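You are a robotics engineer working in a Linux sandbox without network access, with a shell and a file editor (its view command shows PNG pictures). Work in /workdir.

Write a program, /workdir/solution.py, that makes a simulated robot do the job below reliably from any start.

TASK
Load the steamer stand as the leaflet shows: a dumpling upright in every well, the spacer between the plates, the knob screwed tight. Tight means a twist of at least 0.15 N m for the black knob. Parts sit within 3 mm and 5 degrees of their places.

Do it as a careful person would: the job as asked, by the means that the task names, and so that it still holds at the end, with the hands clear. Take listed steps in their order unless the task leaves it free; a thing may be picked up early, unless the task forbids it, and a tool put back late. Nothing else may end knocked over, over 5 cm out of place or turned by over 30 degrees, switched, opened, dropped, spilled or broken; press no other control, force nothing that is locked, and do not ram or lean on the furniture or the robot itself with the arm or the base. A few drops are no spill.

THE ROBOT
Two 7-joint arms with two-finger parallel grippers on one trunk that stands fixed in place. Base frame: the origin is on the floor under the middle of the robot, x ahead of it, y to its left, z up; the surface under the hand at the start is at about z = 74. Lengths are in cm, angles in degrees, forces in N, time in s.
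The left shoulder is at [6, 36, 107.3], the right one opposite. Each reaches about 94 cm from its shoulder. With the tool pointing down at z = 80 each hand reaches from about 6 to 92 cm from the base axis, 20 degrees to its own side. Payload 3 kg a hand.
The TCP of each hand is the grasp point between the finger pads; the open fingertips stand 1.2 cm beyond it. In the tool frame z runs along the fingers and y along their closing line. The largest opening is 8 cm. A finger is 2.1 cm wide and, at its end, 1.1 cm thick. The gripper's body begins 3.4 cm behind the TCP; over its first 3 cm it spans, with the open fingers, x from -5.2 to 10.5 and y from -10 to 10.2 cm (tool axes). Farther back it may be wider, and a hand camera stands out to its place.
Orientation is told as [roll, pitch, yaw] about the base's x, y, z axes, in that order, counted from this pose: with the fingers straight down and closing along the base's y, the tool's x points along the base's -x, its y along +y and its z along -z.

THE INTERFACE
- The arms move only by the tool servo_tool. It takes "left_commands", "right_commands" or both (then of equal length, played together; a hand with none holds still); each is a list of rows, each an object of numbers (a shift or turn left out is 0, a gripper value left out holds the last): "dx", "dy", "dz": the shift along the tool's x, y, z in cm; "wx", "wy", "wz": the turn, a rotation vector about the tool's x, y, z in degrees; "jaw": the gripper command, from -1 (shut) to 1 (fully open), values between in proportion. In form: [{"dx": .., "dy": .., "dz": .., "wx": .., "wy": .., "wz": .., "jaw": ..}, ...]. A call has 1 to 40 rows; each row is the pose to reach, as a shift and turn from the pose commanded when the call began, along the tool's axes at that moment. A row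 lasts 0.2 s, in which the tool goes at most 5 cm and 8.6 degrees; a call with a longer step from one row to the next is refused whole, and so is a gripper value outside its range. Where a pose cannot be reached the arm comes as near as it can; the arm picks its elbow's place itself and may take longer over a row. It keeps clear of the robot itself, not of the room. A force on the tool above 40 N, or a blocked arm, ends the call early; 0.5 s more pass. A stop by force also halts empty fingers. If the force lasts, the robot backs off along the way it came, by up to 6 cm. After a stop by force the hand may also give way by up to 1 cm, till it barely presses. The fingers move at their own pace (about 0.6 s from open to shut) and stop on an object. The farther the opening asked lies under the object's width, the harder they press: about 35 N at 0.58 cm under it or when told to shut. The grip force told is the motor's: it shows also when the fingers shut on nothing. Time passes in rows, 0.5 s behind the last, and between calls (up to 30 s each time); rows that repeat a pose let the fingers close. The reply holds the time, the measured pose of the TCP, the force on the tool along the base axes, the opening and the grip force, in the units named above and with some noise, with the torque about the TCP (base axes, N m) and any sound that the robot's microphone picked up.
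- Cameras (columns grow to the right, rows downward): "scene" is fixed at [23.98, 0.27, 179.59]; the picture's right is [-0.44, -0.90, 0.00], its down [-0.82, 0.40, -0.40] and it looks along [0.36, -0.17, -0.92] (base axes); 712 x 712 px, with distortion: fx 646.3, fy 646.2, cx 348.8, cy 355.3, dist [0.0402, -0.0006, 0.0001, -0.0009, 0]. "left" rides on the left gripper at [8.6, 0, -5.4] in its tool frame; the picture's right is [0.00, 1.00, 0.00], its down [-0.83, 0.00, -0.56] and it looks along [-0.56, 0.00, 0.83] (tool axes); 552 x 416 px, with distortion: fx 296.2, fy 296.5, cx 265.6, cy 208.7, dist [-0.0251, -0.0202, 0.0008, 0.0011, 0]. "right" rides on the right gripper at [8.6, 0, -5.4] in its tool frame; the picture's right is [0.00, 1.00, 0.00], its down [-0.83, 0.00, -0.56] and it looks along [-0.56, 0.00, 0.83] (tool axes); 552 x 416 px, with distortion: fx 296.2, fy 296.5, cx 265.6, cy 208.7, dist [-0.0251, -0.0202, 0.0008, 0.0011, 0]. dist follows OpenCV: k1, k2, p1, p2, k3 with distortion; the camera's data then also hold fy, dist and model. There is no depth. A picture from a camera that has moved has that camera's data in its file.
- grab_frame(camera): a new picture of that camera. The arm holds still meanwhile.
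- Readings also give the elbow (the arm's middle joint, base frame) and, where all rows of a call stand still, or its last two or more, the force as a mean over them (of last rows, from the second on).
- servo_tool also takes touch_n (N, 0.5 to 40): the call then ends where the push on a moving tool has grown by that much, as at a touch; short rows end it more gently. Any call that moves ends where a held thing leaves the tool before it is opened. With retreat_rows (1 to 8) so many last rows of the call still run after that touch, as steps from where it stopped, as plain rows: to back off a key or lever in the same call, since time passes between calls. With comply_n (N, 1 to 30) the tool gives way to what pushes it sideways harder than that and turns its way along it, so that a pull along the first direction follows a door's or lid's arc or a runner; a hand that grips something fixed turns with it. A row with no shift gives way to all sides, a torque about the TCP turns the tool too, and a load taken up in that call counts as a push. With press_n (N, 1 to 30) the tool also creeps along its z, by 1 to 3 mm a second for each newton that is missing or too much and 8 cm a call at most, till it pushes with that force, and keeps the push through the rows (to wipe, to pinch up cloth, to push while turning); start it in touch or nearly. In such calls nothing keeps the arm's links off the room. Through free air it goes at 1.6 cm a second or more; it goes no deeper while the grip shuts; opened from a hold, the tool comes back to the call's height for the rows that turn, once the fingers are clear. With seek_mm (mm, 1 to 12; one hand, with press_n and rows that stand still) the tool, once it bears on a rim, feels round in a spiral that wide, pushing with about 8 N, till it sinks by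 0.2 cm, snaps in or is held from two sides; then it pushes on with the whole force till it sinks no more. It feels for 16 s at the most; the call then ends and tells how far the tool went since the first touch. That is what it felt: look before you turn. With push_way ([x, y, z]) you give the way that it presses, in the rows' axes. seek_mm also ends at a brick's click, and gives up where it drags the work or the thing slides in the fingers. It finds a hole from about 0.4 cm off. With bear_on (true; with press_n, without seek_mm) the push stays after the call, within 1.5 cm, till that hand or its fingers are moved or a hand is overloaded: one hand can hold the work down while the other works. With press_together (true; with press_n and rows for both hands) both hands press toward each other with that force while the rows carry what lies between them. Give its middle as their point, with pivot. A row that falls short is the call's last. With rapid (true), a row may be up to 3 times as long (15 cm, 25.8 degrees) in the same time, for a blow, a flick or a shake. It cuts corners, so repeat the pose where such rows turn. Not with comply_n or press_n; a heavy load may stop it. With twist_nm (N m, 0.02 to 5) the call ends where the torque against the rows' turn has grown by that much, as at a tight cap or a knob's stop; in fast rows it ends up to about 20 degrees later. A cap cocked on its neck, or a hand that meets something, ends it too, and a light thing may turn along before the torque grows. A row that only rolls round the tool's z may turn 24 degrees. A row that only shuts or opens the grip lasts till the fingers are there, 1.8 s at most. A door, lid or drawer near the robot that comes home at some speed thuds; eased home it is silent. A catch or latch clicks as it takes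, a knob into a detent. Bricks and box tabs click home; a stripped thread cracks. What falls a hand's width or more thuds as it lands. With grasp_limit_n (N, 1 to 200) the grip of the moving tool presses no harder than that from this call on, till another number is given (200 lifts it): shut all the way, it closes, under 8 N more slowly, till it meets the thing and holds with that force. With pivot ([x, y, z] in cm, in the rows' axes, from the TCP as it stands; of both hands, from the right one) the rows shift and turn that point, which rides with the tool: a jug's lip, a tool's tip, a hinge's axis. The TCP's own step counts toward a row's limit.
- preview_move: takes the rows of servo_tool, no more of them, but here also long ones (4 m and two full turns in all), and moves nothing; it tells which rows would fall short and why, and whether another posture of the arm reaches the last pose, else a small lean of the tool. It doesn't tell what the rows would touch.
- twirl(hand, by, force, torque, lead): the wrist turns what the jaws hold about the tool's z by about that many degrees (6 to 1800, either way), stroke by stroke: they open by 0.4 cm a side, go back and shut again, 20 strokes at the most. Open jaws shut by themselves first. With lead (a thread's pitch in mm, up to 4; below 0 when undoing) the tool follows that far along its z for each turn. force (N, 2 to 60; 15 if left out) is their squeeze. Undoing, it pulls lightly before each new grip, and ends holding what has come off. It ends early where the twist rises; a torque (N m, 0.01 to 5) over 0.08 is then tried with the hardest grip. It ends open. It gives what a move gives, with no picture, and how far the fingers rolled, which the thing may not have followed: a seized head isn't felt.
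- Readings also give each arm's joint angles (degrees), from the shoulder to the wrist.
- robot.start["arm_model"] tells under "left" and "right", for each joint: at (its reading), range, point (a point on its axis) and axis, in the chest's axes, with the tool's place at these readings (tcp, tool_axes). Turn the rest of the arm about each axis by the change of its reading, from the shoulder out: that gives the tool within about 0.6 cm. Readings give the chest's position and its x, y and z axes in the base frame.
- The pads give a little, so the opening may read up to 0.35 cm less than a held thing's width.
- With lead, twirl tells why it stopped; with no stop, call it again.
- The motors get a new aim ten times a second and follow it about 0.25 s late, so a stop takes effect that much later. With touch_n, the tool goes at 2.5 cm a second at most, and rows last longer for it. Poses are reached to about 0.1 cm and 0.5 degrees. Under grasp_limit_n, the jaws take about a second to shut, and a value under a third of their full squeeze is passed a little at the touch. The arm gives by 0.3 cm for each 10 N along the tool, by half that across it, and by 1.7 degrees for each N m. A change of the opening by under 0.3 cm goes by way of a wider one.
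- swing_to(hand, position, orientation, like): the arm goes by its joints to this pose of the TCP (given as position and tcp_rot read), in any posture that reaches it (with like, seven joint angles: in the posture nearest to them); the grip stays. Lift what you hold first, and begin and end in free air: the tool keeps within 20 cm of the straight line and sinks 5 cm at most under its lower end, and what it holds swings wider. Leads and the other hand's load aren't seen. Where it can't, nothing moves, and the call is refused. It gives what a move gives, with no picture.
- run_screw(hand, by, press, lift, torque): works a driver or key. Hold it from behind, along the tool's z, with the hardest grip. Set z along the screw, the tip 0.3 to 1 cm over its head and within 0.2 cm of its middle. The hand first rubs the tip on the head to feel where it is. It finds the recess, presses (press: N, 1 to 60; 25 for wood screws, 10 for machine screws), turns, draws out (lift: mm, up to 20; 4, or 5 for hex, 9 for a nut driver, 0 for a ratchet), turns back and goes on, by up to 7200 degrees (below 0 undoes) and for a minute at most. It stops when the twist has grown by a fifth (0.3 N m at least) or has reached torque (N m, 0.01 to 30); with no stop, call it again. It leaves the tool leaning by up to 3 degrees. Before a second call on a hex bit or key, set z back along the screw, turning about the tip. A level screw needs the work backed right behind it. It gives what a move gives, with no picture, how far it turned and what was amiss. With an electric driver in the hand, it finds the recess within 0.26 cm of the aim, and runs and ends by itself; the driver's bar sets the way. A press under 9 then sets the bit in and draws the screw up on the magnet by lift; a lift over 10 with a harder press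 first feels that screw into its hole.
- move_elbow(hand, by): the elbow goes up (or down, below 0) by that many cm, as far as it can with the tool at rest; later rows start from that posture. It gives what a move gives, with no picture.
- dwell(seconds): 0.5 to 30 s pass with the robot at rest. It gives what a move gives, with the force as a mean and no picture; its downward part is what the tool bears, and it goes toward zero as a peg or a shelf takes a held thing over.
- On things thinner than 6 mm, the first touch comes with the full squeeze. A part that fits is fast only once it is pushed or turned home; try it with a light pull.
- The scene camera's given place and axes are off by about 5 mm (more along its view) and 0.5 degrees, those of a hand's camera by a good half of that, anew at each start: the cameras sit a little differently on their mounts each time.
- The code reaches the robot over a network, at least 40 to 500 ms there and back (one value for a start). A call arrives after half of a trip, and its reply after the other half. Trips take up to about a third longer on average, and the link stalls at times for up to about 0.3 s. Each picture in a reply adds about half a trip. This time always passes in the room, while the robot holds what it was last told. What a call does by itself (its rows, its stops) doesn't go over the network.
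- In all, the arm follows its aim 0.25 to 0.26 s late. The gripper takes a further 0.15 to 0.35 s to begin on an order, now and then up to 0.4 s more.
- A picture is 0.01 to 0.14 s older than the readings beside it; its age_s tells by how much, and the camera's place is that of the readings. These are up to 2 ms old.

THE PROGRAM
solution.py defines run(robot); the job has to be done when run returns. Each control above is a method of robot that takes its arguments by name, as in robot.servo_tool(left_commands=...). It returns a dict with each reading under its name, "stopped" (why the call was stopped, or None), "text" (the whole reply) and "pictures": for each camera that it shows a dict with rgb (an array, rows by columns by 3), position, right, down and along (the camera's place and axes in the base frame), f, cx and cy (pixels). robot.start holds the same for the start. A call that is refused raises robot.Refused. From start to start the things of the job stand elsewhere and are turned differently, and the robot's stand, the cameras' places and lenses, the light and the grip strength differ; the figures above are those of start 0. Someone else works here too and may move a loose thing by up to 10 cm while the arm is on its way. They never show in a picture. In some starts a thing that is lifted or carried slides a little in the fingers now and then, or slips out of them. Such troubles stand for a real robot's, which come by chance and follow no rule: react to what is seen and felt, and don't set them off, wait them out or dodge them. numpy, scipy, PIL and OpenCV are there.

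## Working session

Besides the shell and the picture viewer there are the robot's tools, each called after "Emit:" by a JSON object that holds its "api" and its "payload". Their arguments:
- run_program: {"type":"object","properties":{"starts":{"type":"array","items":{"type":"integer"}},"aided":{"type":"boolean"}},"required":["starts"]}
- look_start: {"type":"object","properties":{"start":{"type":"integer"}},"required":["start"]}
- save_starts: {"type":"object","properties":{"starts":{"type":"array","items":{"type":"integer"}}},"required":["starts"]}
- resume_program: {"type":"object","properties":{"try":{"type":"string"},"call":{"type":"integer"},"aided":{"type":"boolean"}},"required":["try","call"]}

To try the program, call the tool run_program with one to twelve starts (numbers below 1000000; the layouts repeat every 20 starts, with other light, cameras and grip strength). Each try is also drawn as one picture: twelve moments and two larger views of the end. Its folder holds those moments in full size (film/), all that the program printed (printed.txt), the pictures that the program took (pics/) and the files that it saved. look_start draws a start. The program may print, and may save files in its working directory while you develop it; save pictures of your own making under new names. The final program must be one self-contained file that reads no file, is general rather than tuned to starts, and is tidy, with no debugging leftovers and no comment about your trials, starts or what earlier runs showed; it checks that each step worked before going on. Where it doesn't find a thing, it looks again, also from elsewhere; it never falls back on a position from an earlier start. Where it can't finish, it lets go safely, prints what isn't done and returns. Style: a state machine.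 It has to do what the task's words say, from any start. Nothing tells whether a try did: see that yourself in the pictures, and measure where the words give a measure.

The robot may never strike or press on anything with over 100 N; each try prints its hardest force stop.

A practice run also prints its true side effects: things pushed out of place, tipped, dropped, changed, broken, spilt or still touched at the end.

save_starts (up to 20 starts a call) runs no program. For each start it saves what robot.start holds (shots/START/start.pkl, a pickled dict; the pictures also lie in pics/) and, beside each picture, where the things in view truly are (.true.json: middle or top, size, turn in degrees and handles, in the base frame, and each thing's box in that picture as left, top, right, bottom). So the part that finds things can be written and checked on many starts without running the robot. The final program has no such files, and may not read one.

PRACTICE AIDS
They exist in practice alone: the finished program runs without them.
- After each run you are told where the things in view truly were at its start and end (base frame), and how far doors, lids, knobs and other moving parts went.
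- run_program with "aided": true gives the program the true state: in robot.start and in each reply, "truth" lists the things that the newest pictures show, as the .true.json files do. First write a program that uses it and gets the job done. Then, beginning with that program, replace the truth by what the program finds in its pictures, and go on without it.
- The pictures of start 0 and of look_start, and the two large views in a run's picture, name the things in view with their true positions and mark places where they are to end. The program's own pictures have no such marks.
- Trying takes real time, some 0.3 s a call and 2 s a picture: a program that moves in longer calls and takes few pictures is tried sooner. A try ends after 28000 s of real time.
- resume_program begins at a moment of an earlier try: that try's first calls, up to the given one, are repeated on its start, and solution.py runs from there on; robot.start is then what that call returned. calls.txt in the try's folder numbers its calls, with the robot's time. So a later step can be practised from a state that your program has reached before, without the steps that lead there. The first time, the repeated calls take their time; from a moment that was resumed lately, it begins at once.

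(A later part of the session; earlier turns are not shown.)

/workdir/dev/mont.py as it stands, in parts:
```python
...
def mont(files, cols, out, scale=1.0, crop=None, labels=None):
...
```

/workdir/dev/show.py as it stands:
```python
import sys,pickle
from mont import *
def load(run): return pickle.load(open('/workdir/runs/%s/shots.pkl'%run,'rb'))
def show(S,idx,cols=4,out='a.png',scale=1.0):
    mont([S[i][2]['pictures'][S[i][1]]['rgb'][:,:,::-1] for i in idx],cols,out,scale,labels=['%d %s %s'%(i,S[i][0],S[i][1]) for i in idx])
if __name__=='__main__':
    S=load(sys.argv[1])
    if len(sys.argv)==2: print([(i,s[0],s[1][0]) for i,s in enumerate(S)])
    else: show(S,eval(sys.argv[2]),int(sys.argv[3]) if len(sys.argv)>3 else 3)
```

```bash
cd /workdir/dev && cat mont.py; ls ../shots | head -70 | tr '\n' ' '; ls ../shots/0 ../shots/0/pics; python - <<'E'
import cv2
from mont import *
ims=[cv2.imread('/workdir/shots/%d/pics/000_scene.png'%s) for s in (0,1,3,4,7,10,11,15,16,17,18,19)]
mont(ims,4,'a.png',0.6,labels=[str(s) for s in (0,1,3,4,7,10,11,15,16,17,18,19)])
E
```

```text
import sys, cv2, numpy as np
def mont(files, cols, out, scale=1.0, crop=None, labels=None):
    ims=[]
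    for i,f in enumerate(files):
        im=cv2.imread(f) if isinstance(f,str) else f
        if crop: im=im[crop[1]:crop[3],crop[0]:crop[2]]
        if scale!=1: im=cv2.resize(im,None,fx=scale,fy=scale,interpolation=cv2.INTER_AREA if scale<1 else cv2.INTER_CUBIC)
        im=im.copy()
        if labels: cv2.putText(im,str(labels[i]),(4,16),0,0.5,(0,255,255),1)
        ims.append(im)
    h=max(i.shape[0] for i in ims); w=max(i.shape[1] for i in ims)
    rows=(len(ims)+cols-1)//cols
    M=np.zeros((rows*h,cols*w,3),np.uint8)
    for k,im in enumerate(ims):
        M[k//cols*h:k//cols*h+im.shape[0],k%cols*w:k%cols*w+im.shape[1]]=im
    cv2.imwrite(out,M)
0 1 10 11 12 13 14 15 16 17 18 19 2 20 21 22 23 24 25 26 27 28 29 3 30 31 32 33 34 35 36 37 38 39 4 40 41 42 43 44 45 46 47 48 49 5 50 51 52 53 54 55 56 57 58 59 6 7 8 9 ../shots/0:
pics
start.pkl

../shots/0/pics:
000_left.json
000_left.png
000_left.true.json
000_right.json
000_right.png
000_right.true.json
000_scene.json
000_scene.png
000_scene.true.json
```

View /workdir/dev/a.png

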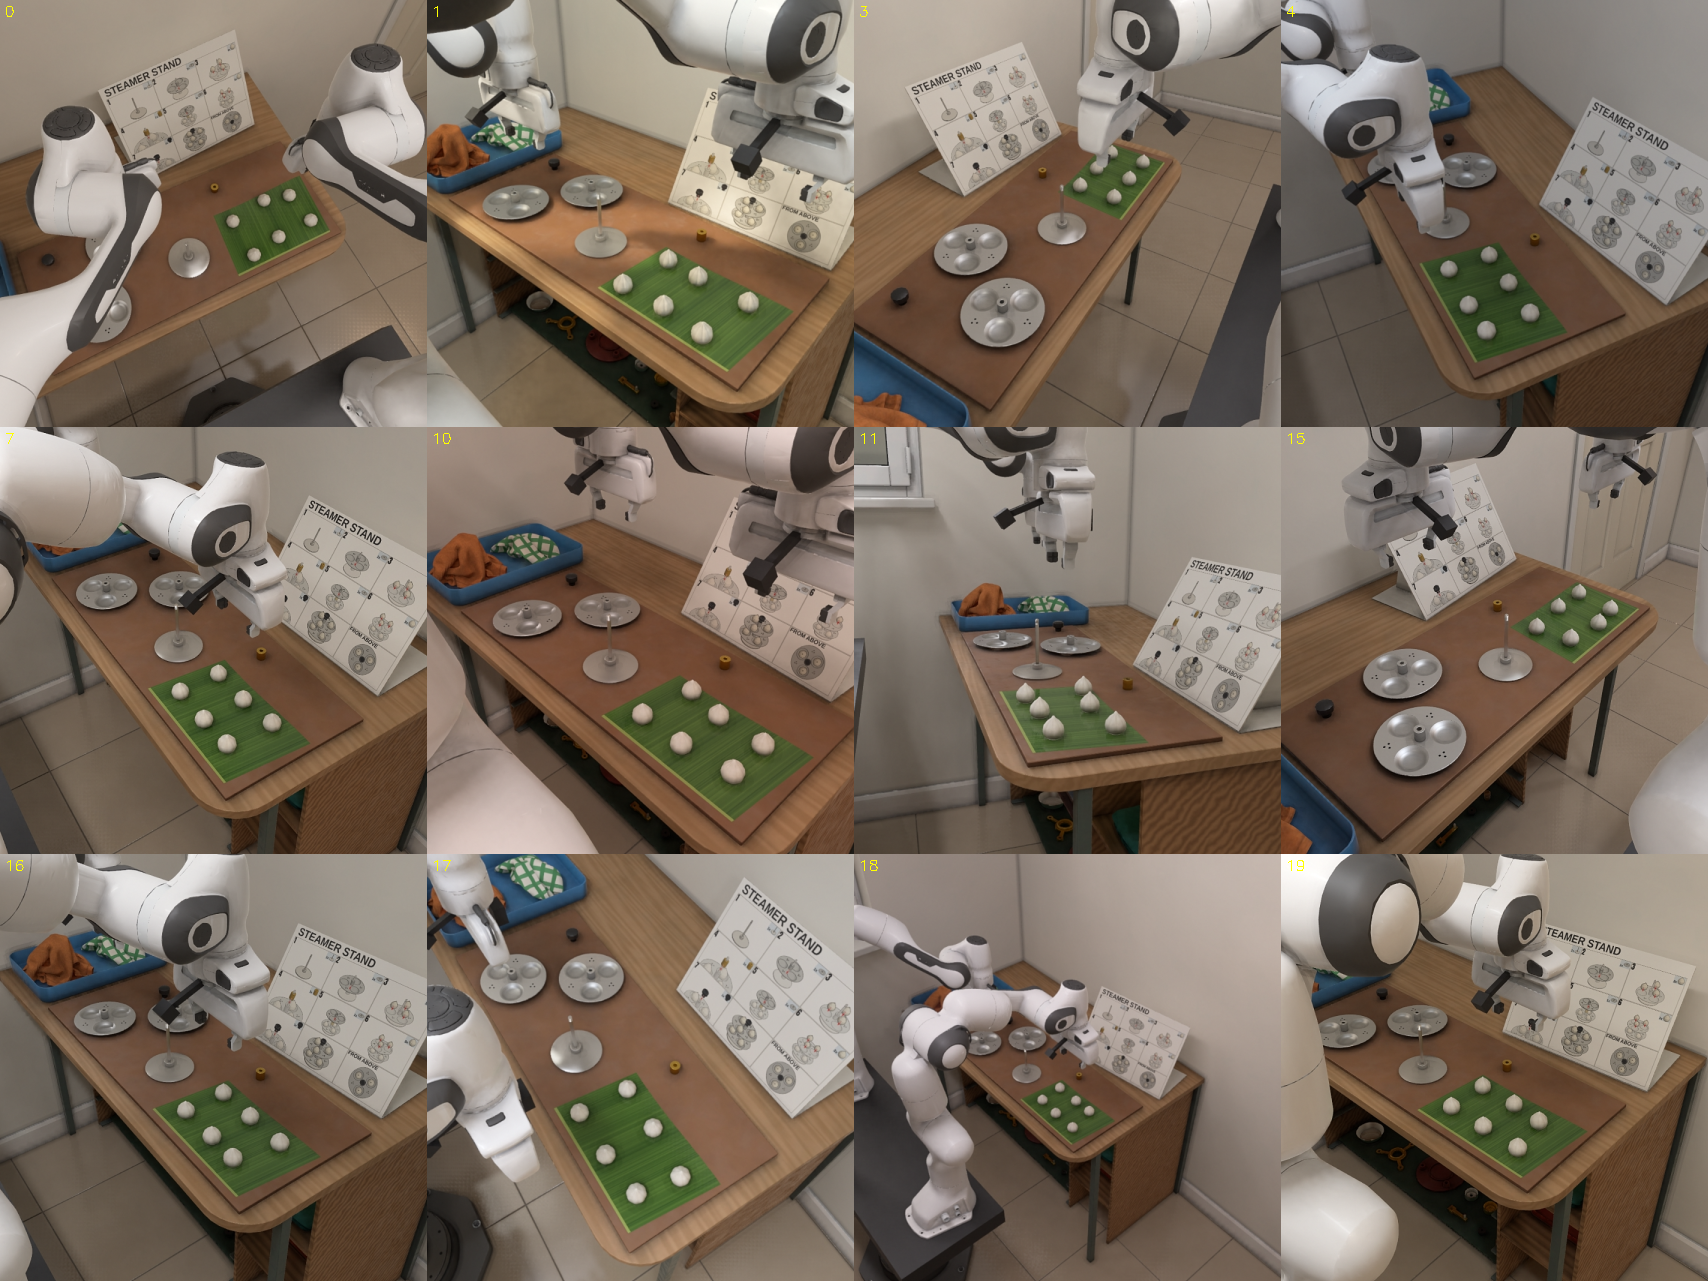

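```bash
cd /workdir/dev && ./lg 023_start1 640 760 170 | grep -E "PIC|MEAS" | head -30; ./lg 023_start6 165 290 170 | grep -E "PIC|MEAS" | head -50
```

```text
 641.4 PIC 87 right d/grasp/look
 641.4 MEAS grasp dumpling [ 67.24 -24.65 75. 0. 0. 0. ] score 0.56 from guess 0.09 ERR [-0.16 0.35 1.8 ] yaw 0.0 tilt 124
 652.4 PIC 88 left look_over_table/look
 656.8 PIC 89 right look_over_table/look
 670.1 PIC 90 right d/sight/look
 670.1 MEAS sight dumpling [ 67.15 -24.69 75. 0. 0. 0. ] score 0.60 from guess 0.22 ERR [-0.15 0.41 1.8 ] yaw 0.0 tilt 124
 673.7 PIC 91 right d/grasp/look
 673.7 MEAS grasp dumpling [ 67.16 -24.72 75. 0. 0. 0. ] score 0.51 from guess 0.03 ERR [-0.14 0.38 1.8 ] yaw 0.0 tilt 124
 678.2 PIC 92 right d/grasp/look
 678.2 MEAS grasp dumpling [ 67.22 -24.74 75. 0. 0. 0. ] score 0.59 from guess 0.06 ERR [-0.08 0.36 1.8 ] yaw 0.0 tilt 124
 686.3 PIC 93 right d/carry_to/look
 686.3 MEAS sight_stack plate [ 60.46 2.51 83.04 154.8 -1.72 0.51] score 1.00 from guess 0.02 ERR [0.06 0.01 0.24] yaw -0.2 tilt 2
 706.9 PIC 94 left look_over_table/look
 711.1 PIC 95 right look_over_table/look
 724.1 PIC 96 right d/sight/look
 724.1 MEAS sight dumpling [ 67.15 -24.71 75. 0. 0. 0. ] score 0.61 from guess 0.24 ERR [-0.15 0.49 1.8 ] yaw 0.0 tilt 124
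 729.0 PIC 97 right d/grasp/look
 729.0 MEAS grasp dumpling [ 67.13 -24.75 75. 0. 0. 0. ] score 0.48 from guess 0.04 ERR [-0.17 0.45 1.8 ] yaw 0.0 tilt 124
 736.1 PIC 98 right d/grasp/look
 736.1 MEAS grasp dumpling [ 67.22 -24.75 75. 0. 0. 0. ] score 0.59 from guess 0.09 ERR [-0.08 0.45 1.8 ] yaw 0.0 tilt 124
 744.5 PIC 99 right d/carry_to/look
 744.5 MEAS sight_stack plate [ 60.48 2.5 83.03 154.77 -1.71 0.49] score 1.00 from guess 0.02 ERR [0.08 0. 0.23] yaw -0.2 tilt 2
 178.0 PIC 28 left look_over_table/look
 182.8 PIC 29 right look_over_table/look
 196.9 PIC 30 right d/sight/look
 196.9 MEAS sight dumpling [55.21 -8.37 75.03 0. 0. 0. ] score 1.00 from guess 0.03 ERR [ 0.01 -0.07 0.03] yaw 0.0 tilt 0
 200.1 PIC 31 right d/grasp/look
 200.1 MEAS grasp dumpling [55.18 -8.37 75.03 0. 0. 0. ] score 0.76 from guess 0.02 ERR [-0.02 -0.07 0.03] yaw 0.0 tilt 0
 205.5 PIC 32 right d/grasp/look
 205.5 MEAS grasp dumpling [55.2 -8.38 75.03 0. 0. 0. ] score 0.79 from guess 0.02 ERR [ 0. -0.08 0.03] yaw 0.0 tilt 0
 214.9 PIC 33 right d/carry_to/look
 214.9 MEAS sight_stack plate [61.28 7.5 77.22 98.37 -0.27 0.05] score 1.00 from guess 0.01 ERR [-0.02 0. 0.02] yaw 0.4 tilt 0
 232.2 PIC 34 right check_wells/view_stack/look
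 232.2 MEAS sight_stack plate [61.33 7.43 77.26 98.39 -0.57 -2.43] score 1.00 from guess 0.09 ERR [ 0.03 -0.17 0.36] yaw 0.4 tilt 2
 232.2 MEAS seat_of dumpling [60.66 12. 77.53 0. 0. 0. ] score 0.81 from guess 0.02 ERR [ 0.06 -0.2 0.23] yaw 0.0 tilt 2
 237.6 PIC 35 right d/sight/look
 237.6 MEAS sight dumpling [ 66.31 -12.39 75.03 0. 0. 0. ] score 0.74 from guess 0.13 ERR [-0.09 0.51 1.73] yaw 0.0 tilt 124
 240.8 PIC 36 right d/grasp/look
 240.8 MEAS grasp dumpling [ 66.37 -12.48 75.03 0. 0. 0. ] score 0.61 from guess 0.11 ERR [-0.03 0.42 1.73] yaw 0.0 tilt 124
 245.3 PIC 37 right d/grasp/look
 245.3 MEAS grasp dumpling [ 66.37 -12.46 75.03 0. 0. 0. ] score 0.56 from guess 0.02 ERR [-0.03 0.44 1.73] yaw 0.0 tilt 124
 255.7 PIC 38 right d/carry_to/look
 255.7 MEAS sight_stack plate [61.31 7.45 77.27 98.4 -0.57 -2.54] score 1.00 from guess 0.03 ERR [ 0.01 -0.15 0.37] yaw 0.4 tilt 2
 272.4 PIC 39 right check_wells/view_stack/look
 272.4 MEAS sight_stack plate [61.37 7.54 77.28 97.82 -2.06 -0.34] score 1.00 from guess 0.11 ERR [ 0.07 -0.06 0.38] yaw -0.2 tilt 2
 272.4 MEAS seat_of dumpling [57.54 4.51 77.53 0. 0. 0. ] score 0.73 from guess 0.29 ERR [-0.26 -0.39 1.73] yaw 0.0 tilt 124
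 278.0 PIC 40 right check_wells/grasp/look
 278.0 MEAS grasp dumpling [57.53 4.54 77.53 0. 0. 0. ] score 0.60 from guess 0.03 ERR [-0.27 -0.36 1.73] yaw 0.0 tilt 124
 281.2 PIC 41 right check_wells/grasp/look
 281.2 MEAS grasp dumpling [57.46 4.53 77.53 0. 0. 0. ] score 0.53 from guess 0.07 ERR [-0.34 -0.37 1.73] yaw 0.0 tilt 124
```

```bash
cd /workdir/dev && python - <<'E'
from show import *
A=load('023_start1'); B=load('023_start6')
ims=[];lab=[]
for S,idx in ((A,(89,90,91,92)),(B,(29,35,36,37,39,40,41,-1))):
    for i in idx:
        ims.append(S[i][2]['pictures'][S[i][1]]['rgb'][:,:,::-1]); lab.append('%d %s'%(i,S[i][0]))
mont(ims,3,'a.png',1.0,labels=lab)
print([t for t in B[35][2]['truth'] if 'dumpling' in t['name']][:6])
E
```

```text
[{'name': 'rice dumpling', 'centre': [60.6, 12.2, 79.4], 'size': [3.8, 3.6, 3.9], 'yaw': 2.0, 'tilt': 2, 'foot_top_z': [77.3, 81.4]}, {'name': 'rice dumpling', 'centre': [56.3, -17.4, 76.9], 'size': [3.8, 3.6, 3.9], 'yaw': -57.0, 'tilt': 0, 'foot_top_z': [75.0, 78.9]}, {'name': 'rice dumpling', 'centre': [55.2, -27.3, 76.9], 'size': [3.8, 3.6, 3.9], 'yaw': -16.0, 'tilt': 0, 'foot_top_z': [75.0, 78.9]}, {'name': 'rice dumpling', 'centre': [66.4, -12.9, 76.4], 'size': [3.8, 3.6, 3.9], 'yaw': 136.0, 'tilt': 124, 'foot_top_z': [73.3, 79.5]}, {'name': 'rice dumpling', 'centre': [65.2, -17.8, 76.9], 'size': [3.8, 3.6, 3.9], 'yaw': -53.0, 'tilt': 0, 'foot_top_z': [75.0, 78.9]}, {'name': 'rice dumpling', 'centre': [66.3, -26.2, 76.9], 'size': [3.8, 3.6, 3.9], 'yaw': 33.0, 'tilt': 0, 'foot_top_z': [75.0, 78.9]}]
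```

View /workdir/dev/a.png

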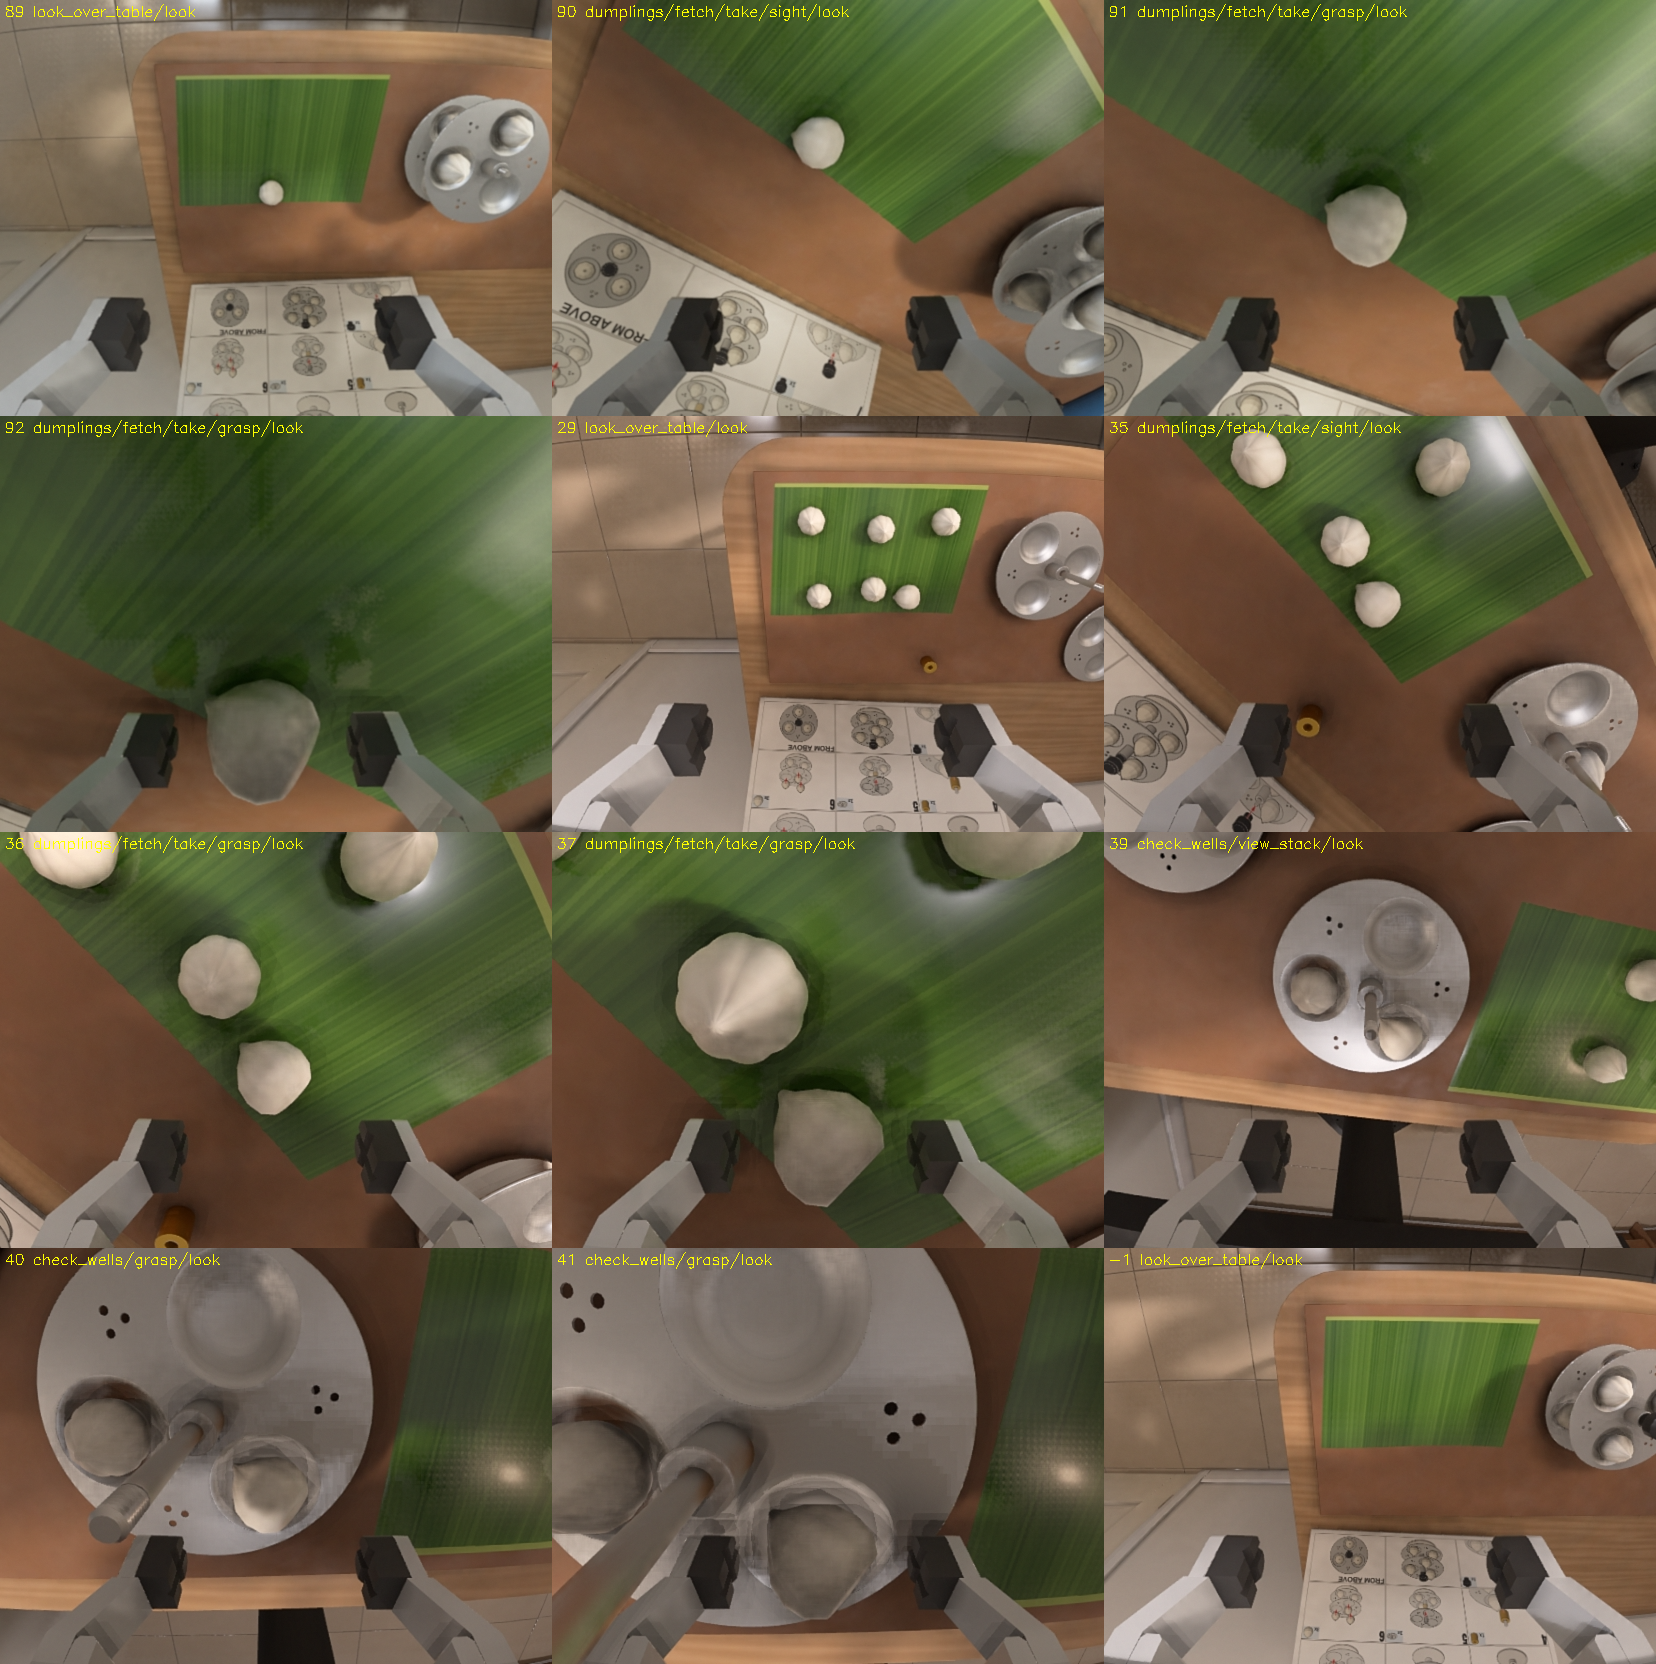

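```bash
cd /workdir/dev && grep -E "knob/|screw/" ../runs/023_start2/log.txt | sed -e 's/ J \[[^]]*\] E[0-9]*//; s/, /,/g; s/  */ /g' | grep -vE "PIC|MEAS" | cut -c1-210 | awk 'NR>10 && (NR<32 || NR>68)' | head -70; grep -n "twist_nm\|press_n" ../runs/023_start2/calls.txt | head -3
```

```text
 618.3 l knob/thread/slide [66.25,7.52,89.51] [0.1,0.1,74.7] F [0.0,2.5,0.6] Tz 0.03 op 3.02 ff 27.4 HELD [ 0. -0.05 0.71] tilt 0 yaw 80 ['stopped in row 11 (left hand): the force on the tool changed by as much
 622.7 l knob/roll [66.26,7.36,89.41] [0.0,0.0,174.2] F [0.6,-1.4,4.1] Tz 0.01 op 3.03 ff 27.6 HELD [-0.05 0.07 0.71] tilt 0 yaw 80 
 624.6 l knob/slide [66.11,7.39,89.44] [0.0,0.0,174.6] F [-0.7,0.2,-0.4] Tz -0.01 op 3.03 ff 27.7 HELD [-0.01 -0.01 0.74] tilt 0 yaw 80 ['stopped in row 5 (left hand): the force on the tool changed by as much a
 626.1 l knob/open [66.11,7.4,89.45] [0.0,0.0,174.6] F [0.8,-0.5,-0.2] Tz -0.02 op 5.06 ff 0.0 
 627.3 l screw/slide [66.08,7.31,90.4] [0.0,0.0,174.6] F [-1.2,-0.5,-0.3] Tz 0.0 op 5.06 ff 0.2 REL -14 stand -91 z 87.3 
 630.9 l screw/roll [66.22,7.37,90.44] [0.2,0.4,74.9] F [0.4,0.7,0.0] Tz 0.02 op 5.06 ff 0.1 REL -14 stand -91 z 87.3 
 634.5 l screw/go [66.06,7.38,88.98] [0.2,-0.1,74.8] F [-0.8,0.1,-0.1] Tz -0.01 op 5.06 ff 0.2 REL -14 stand -91 z 87.3 
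 636.4 l screw/grip [66.07,7.37,88.99] [0.2,-0.1,74.8] F [1.6,-0.2,-0.4] Tz 0.01 op 3.08 ff 28.3 REL -14 stand -91 z 87.3 
 637.9 l screw/roll [66.07,7.37,88.99] [0.2,-0.1,73.9] F [-1.3,0.5,4.7] Tz 0.06 op 3.08 ff 28.0 REL -15 stand -91 z 87.2 
 642.1 l screw/roll [66.1,7.38,88.9] [0.1,0.3,173.7] F [2.1,1.2,2.9] Tz 0.03 op 3.08 ff 28.1 REL 86 stand -92 z 87.2 
 643.4 l screw/open [66.08,7.38,88.68] [-0.4,0.3,173.7] F [0.1,-0.2,-0.3] Tz 0.01 op 4.99 ff 0.0 REL 85 stand -92 z 87.2 
 644.6 l screw/slide [66.01,7.36,90.48] [-0.4,0.4,173.7] F [-0.5,0.6,0.4] Tz -0.01 op 4.99 ff 0.0 REL 85 stand -92 z 87.2 
 648.2 l screw/roll [66.04,7.38,90.54] [-0.2,0.0,74.7] F [-0.1,-0.2,-0.9] Tz 0.0 op 4.99 ff 0.0 REL 85 stand -92 z 87.2 
 651.8 l screw/go [66.04,7.38,89.14] [-0.2,0.0,74.6] F [-0.9,1.3,0.6] Tz -0.03 op 4.99 ff 0.1 REL 85 stand -92 z 87.2 
 653.8 l screw/grip [66.1,7.43,89.14] [0.2,-0.3,74.6] F [0.0,-0.4,0.4] Tz -0.02 op 3.05 ff 27.8 REL 85 stand -92 z 87.2 
 655.1 l screw/roll [66.11,7.43,89.14] [0.2,-0.3,73.6] F [-2.2,1.3,4.1] Tz -0.04 op 3.05 ff 28.0 REL 84 stand -92 z 87.2 
 659.5 l screw/roll [66.05,7.42,89.0] [0.0,0.1,173.4] F [-1.3,0.4,4.5] Tz -0.01 op 3.04 ff 28.1 REL -176 stand -92 z 87.1 
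 661.3 l screw/open [66.05,7.43,89.0] [0.0,0.1,173.4] F [-0.1,0.5,0.2] Tz 0.01 op 5.03 ff 0.1 REL -176 stand -92 z 87.1 
 662.5 l screw/slide [66.11,7.39,90.41] [0.0,0.1,173.4] F [0.8,-0.2,0.3] Tz -0.01 op 5.03 ff 0.0 REL -176 stand -92 z 87.1 
 666.1 l screw/roll [66.04,7.42,90.41] [0.1,-0.1,74.9] F [0.6,0.2,-0.6] Tz -0.02 op 5.03 ff 0.1 REL -176 stand -92 z 87.1 
 669.8 l screw/go [66.11,7.5,89.02] [0.1,-0.1,74.3] F [0.0,0.2,-0.1] Tz 0.0 op 5.03 ff 0.1 REL -176 stand -92 z 87.1 
 763.0 l screw/settle [66.21,7.52,88.94] [0.0,0.0,74.5] F [-0.5,-0.8,-0.6] Tz 0.04 op 4.95 ff 0.0 REL -39 stand -94 z 86.6 
 765.1 l screw/grip [66.23,7.5,88.99] [0.0,0.0,74.5] F [1.5,2.0,0.4] Tz -0.01 op 3.07 ff 27.3 REL -39 stand -94 z 86.6 
 766.5 l screw/roll [66.23,7.5,88.99] [0.0,0.0,73.5] F [-0.9,1.7,6.3] Tz 0.0 op 3.07 ff 27.6 REL -40 stand -94 z 86.6 
 768.6 l screw/roll [66.23,7.37,88.95] [0.0,0.0,-10.6] F [-1.2,-1.8,0.1] Tz 0.02 op 3.07 ff 28.1 REL -123 stand -95 z 86.6 ['stopped in row 5 (left hand): the torque grew by the amount asked; the commanded pose
 770.2 l screw/roll [66.24,7.37,88.95] [0.0,0.0,-15.5] F [-5.3,0.1,12.8] Tz 0.07 op 3.07 ff 28.6 REL -128 stand -95 z 86.6 
 771.5 l screw/twist [66.25,7.37,88.95] [0.1,-0.1,-15.5] F [-4.0,0.3,13.4] Tz 0.07 op 3.07 ff 27.4 REL -128 stand -95 z 86.6 
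 772.9 l screw/twist [66.26,7.37,88.96] [0.3,-0.1,-15.6] F [-4.1,-0.1,12.5] Tz -0.03 op 3.07 ff 28.3 REL -128 stand -95 z 86.6 
 774.2 l screw/twist [66.27,7.37,88.96] [0.5,-0.2,-15.6] F [-3.9,0.5,12.1] Tz -0.03 op 3.07 ff 27.2 REL -128 stand -95 z 86.6 
 775.8 l screw/roll [66.29,7.36,88.93] [0.2,-0.2,-20.5] F [-6.9,1.3,13.7] Tz 0.08 op 3.07 ff 28.3 REL -133 stand -95 z 86.6 
 777.1 l screw/twist [66.3,7.35,88.93] [0.2,-0.2,-20.5] F [-5.9,1.3,13.9] Tz 0.0 op 3.07 ff 27.7 REL -133 stand -95 z 86.6 
 778.3 l screw/twist [66.31,7.35,88.93] [0.2,-0.2,-20.5] F [-5.9,1.2,14.2] Tz 0.03 op 3.07 ff 28.4 REL -133 stand -95 z 86.6 
 779.6 l screw/twist [66.32,7.35,88.93] [0.2,-0.2,-20.5] F [-5.7,0.9,13.3] Tz 0.01 op 3.07 ff 28.2 REL -133 stand -95 z 86.6 
 781.3 l screw/roll [66.33,7.34,88.93] [0.2,-0.3,-25.5] F [-4.8,0.0,17.1] Tz 0.18 op 3.07 ff 27.4 REL -138 stand -95 z 86.6 
 782.6 l screw/twist [66.34,7.35,88.93] [0.2,-0.3,-25.6] F [-4.5,-0.1,14.2] Tz 0.04 op 3.07 ff 28.1 REL -138 stand -95 z 86.6 
 783.9 l screw/twist [66.34,7.35,88.93] [0.2,-0.3,-25.7] F [-4.2,0.1,14.6] Tz 0.03 op 3.07 ff 28.5 REL -138 stand -95 z 86.6 
 785.3 l screw/twist [66.35,7.34,88.96] [0.2,-0.3,-25.7] F [-5.2,0.4,14.9] Tz 0.02 op 3.07 ff 28.1 REL -138 stand -95 z 86.6 
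 787.0 l screw/roll [66.36,7.33,88.96] [0.3,-0.3,-30.3] F [-6.2,2.1,18.7] Tz 0.16 op 3.07 ff 28.4 REL -142 stand -95 z 86.6 
 788.4 l screw/twist [66.37,7.33,88.96] [0.4,-0.3,-30.5] F [-5.5,0.4,18.7] Tz 0.1 op 3.07 ff 28.2 REL -142 stand -95 z 86.6 
 789.7 l screw/twist [66.38,7.33,88.96] [0.4,-0.4,-30.5] F [-4.4,2.4,18.9] Tz 0.02 op 3.07 ff 28.3 REL -142 stand -95 z 86.6 
 791.0 l screw/twist [66.39,7.32,88.96] [0.5,-0.4,-30.6] F [-5.6,1.2,19.0] Tz 0.03 op 3.07 ff 28.0 REL -142 stand -95 z 86.6 
 792.6 l screw/roll [66.41,7.33,88.93] [0.0,-0.5,-35.3] F [-3.2,-0.1,20.8] Tz 0.21 op 3.06 ff 28.2 REL -146 stand -95 z 86.6 
 793.9 l screw/twist [66.42,7.33,88.94] [0.3,-0.6,-35.5] F [-3.8,1.0,20.5] Tz 0.06 op 3.06 ff 27.9 REL -146 stand -95 z 86.6 
 795.2 l screw/twist [66.42,7.33,88.94] [0.4,-0.6,-35.7] F [-2.9,-0.5,20.5] Tz 0.05 op 3.06 ff 27.6 REL -146 stand -95 z 86.6 
 796.6 l screw/twist [66.43,7.33,88.94] [0.4,-0.7,-35.7] F [-2.5,0.2,19.2] Tz 0.04 op 3.06 ff 28.0 REL -146 stand -95 z 86.6 
 798.2 l screw/roll [66.44,7.3,88.91] [0.2,-0.8,-40.1] F [-3.8,1.2,21.2] Tz 0.27 op 3.13 ff 28.1 REL -148 stand -96 z 86.6 
 799.5 l screw/twist [66.45,7.3,88.91] [0.2,-0.8,-40.4] F [-4.1,1.3,22.0] Tz 0.16 op 3.13 ff 28.2 REL -149 stand -96 z 86.6 
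 800.8 l screw/twist [66.45,7.3,88.91] [0.2,-0.8,-40.5] F [-3.1,1.1,22.9] Tz 0.09 op 3.13 ff 27.8 REL -149 stand -96 z 86.6 
 802.2 l screw/twist [66.46,7.3,88.91] [0.2,-0.8,-40.5] F [-2.9,1.2,21.4] Tz 0.07 op 3.13 ff 28.2 REL -149 stand -96 z 86.6 
 803.8 l screw/roll [66.5,7.26,88.82] [0.3,-0.7,-45.5] F [-2.0,0.4,22.4] Tz 0.17 op 3.04 ff 28.1 REL -149 stand -96 z 86.6 
 805.1 l screw/twist [66.5,7.26,88.82] [0.3,-0.7,-45.6] F [-0.9,-1.0,22.8] Tz 0.14 op 3.04 ff 28.0 REL -149 stand -96 z 86.6 
 806.4 l screw/twist [66.5,7.26,88.82] [0.3,-0.7,-45.7] F [-1.6,-0.3,22.8] Tz 0.09 op 3.04 ff 27.8 REL -149 stand -96 z 86.6 
 807.7 l screw/twist [66.5,7.26,88.82] [0.3,-0.7,-45.7] F [-1.8,0.4,21.8] Tz 0.08 op 3.04 ff 28.2 REL -149 stand -96 z 86.6 
 809.1 l screw/open [66.26,7.43,87.48] [0.1,-0.1,-45.7] F [-1.0,0.4,1.1] Tz 0.0 op 5.02 ff 0.1 REL -149 stand -96 z 86.6 
 810.8 l screw/slide [66.29,7.39,90.54] [0.0,-0.1,-45.7] F [0.5,-0.8,-0.2] Tz -0.03 op 5.02 ff 0.1 REL -149 stand -96 z 86.6 
 813.2 l screw/roll [66.35,7.28,90.5] [0.1,-0.1,74.6] F [0.1,0.2,0.1] Tz 0.02 op 5.02 ff 0.1 REL -149 stand -96 z 86.6 
 816.5 l screw/go [66.21,7.56,88.99] [0.1,-0.1,74.5] F [-0.1,0.0,1.2] Tz 0.0 op 5.02 ff 0.0 REL -149 stand -96 z 86.6 
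 817.7 l screw/settle [66.33,7.5,89.02] [0.1,-0.1,74.5] F [0.5,0.9,-0.3] Tz 0.04 op 5.02 ff 0.1 REL -149 stand -96 z 86.6 
 819.6 l screw/grip [66.35,7.5,89.01] [0.2,0.0,74.5] F [1.2,-0.3,0.0] Tz 0.04 op 3.06 ff 28.0 REL -149 stand -96 z 86.6 
 821.0 l screw/roll [66.36,7.5,89.01] [0.2,0.0,74.2] F [-0.7,1.1,4.0] Tz 0.2 op 3.06 ff 27.9 REL -149 stand -96 z 86.6 
 823.1 l screw/roll [66.26,7.4,88.93] [-0.3,0.0,32.3] F [0.5,0.2,0.7] Tz 0.07 op 3.01 ff 28.2 REL -153 stand -129 z 86.6 ['stopped in row 3 (left hand): the torque grew by the amount asked; the commanded pose i
 824.8 l screw/roll [66.48,7.38,88.92] [-0.5,-0.2,27.9] F [-1.3,0.1,12.6] Tz 0.28 op 3.01 ff 27.8 REL -153 stand -133 z 86.6 
 826.1 l screw/twist [66.48,7.37,88.92] [-0.5,-0.2,27.7] F [-1.1,1.0,10.9] Tz 0.18 op 3.01 ff 28.2 REL -154 stand -133 z 86.6 
 827.5 l screw/twist [66.48,7.37,88.92] [-0.5,-0.2,27.6] F [-1.5,1.1,11.9] Tz 0.13 op 3.01 ff 27.8 REL -154 stand -133 z 86.6 
 828.8 l screw/twist [66.48,7.37,88.92] [-0.5,-0.2,27.6] F [-1.6,0.5,12.8] Tz 0.11 op 3.01 ff 27.7 REL -154 stand -133 z 86.6 
 830.5 l screw/roll [66.45,7.29,88.92] [-0.6,-0.3,23.0] F [-2.0,1.4,14.6] Tz 0.24 op 3.01 ff 28.4 REL -155 stand -136 z 86.6 
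 831.8 l screw/twist [66.45,7.29,88.93] [-0.7,-0.2,22.8] F [0.3,-0.6,12.7] Tz 0.15 op 3.02 ff 28.1 REL -155 stand -136 z 86.6 
 833.1 l screw/twist [66.44,7.28,88.93] [-0.7,-0.2,22.6] F [0.1,-0.6,13.5] Tz 0.11 op 3.02 ff 28.2 REL -155 stand -136 z 86.6 
 834.5 l screw/twist [66.44,7.28,88.93] [-0.7,-0.1,22.6] F [-0.1,-0.5,13.0] Tz 0.09 op 3.02 ff 28.2 REL -155 stand -136 z 86.6 
 836.1 l screw/roll [66.5,7.3,88.92] [-0.8,-0.4,18.1] F [-1.9,-0.2,15.6] Tz 0.36 op 3.02 ff 27.9 REL -157 stand -139 z 86.6 
```

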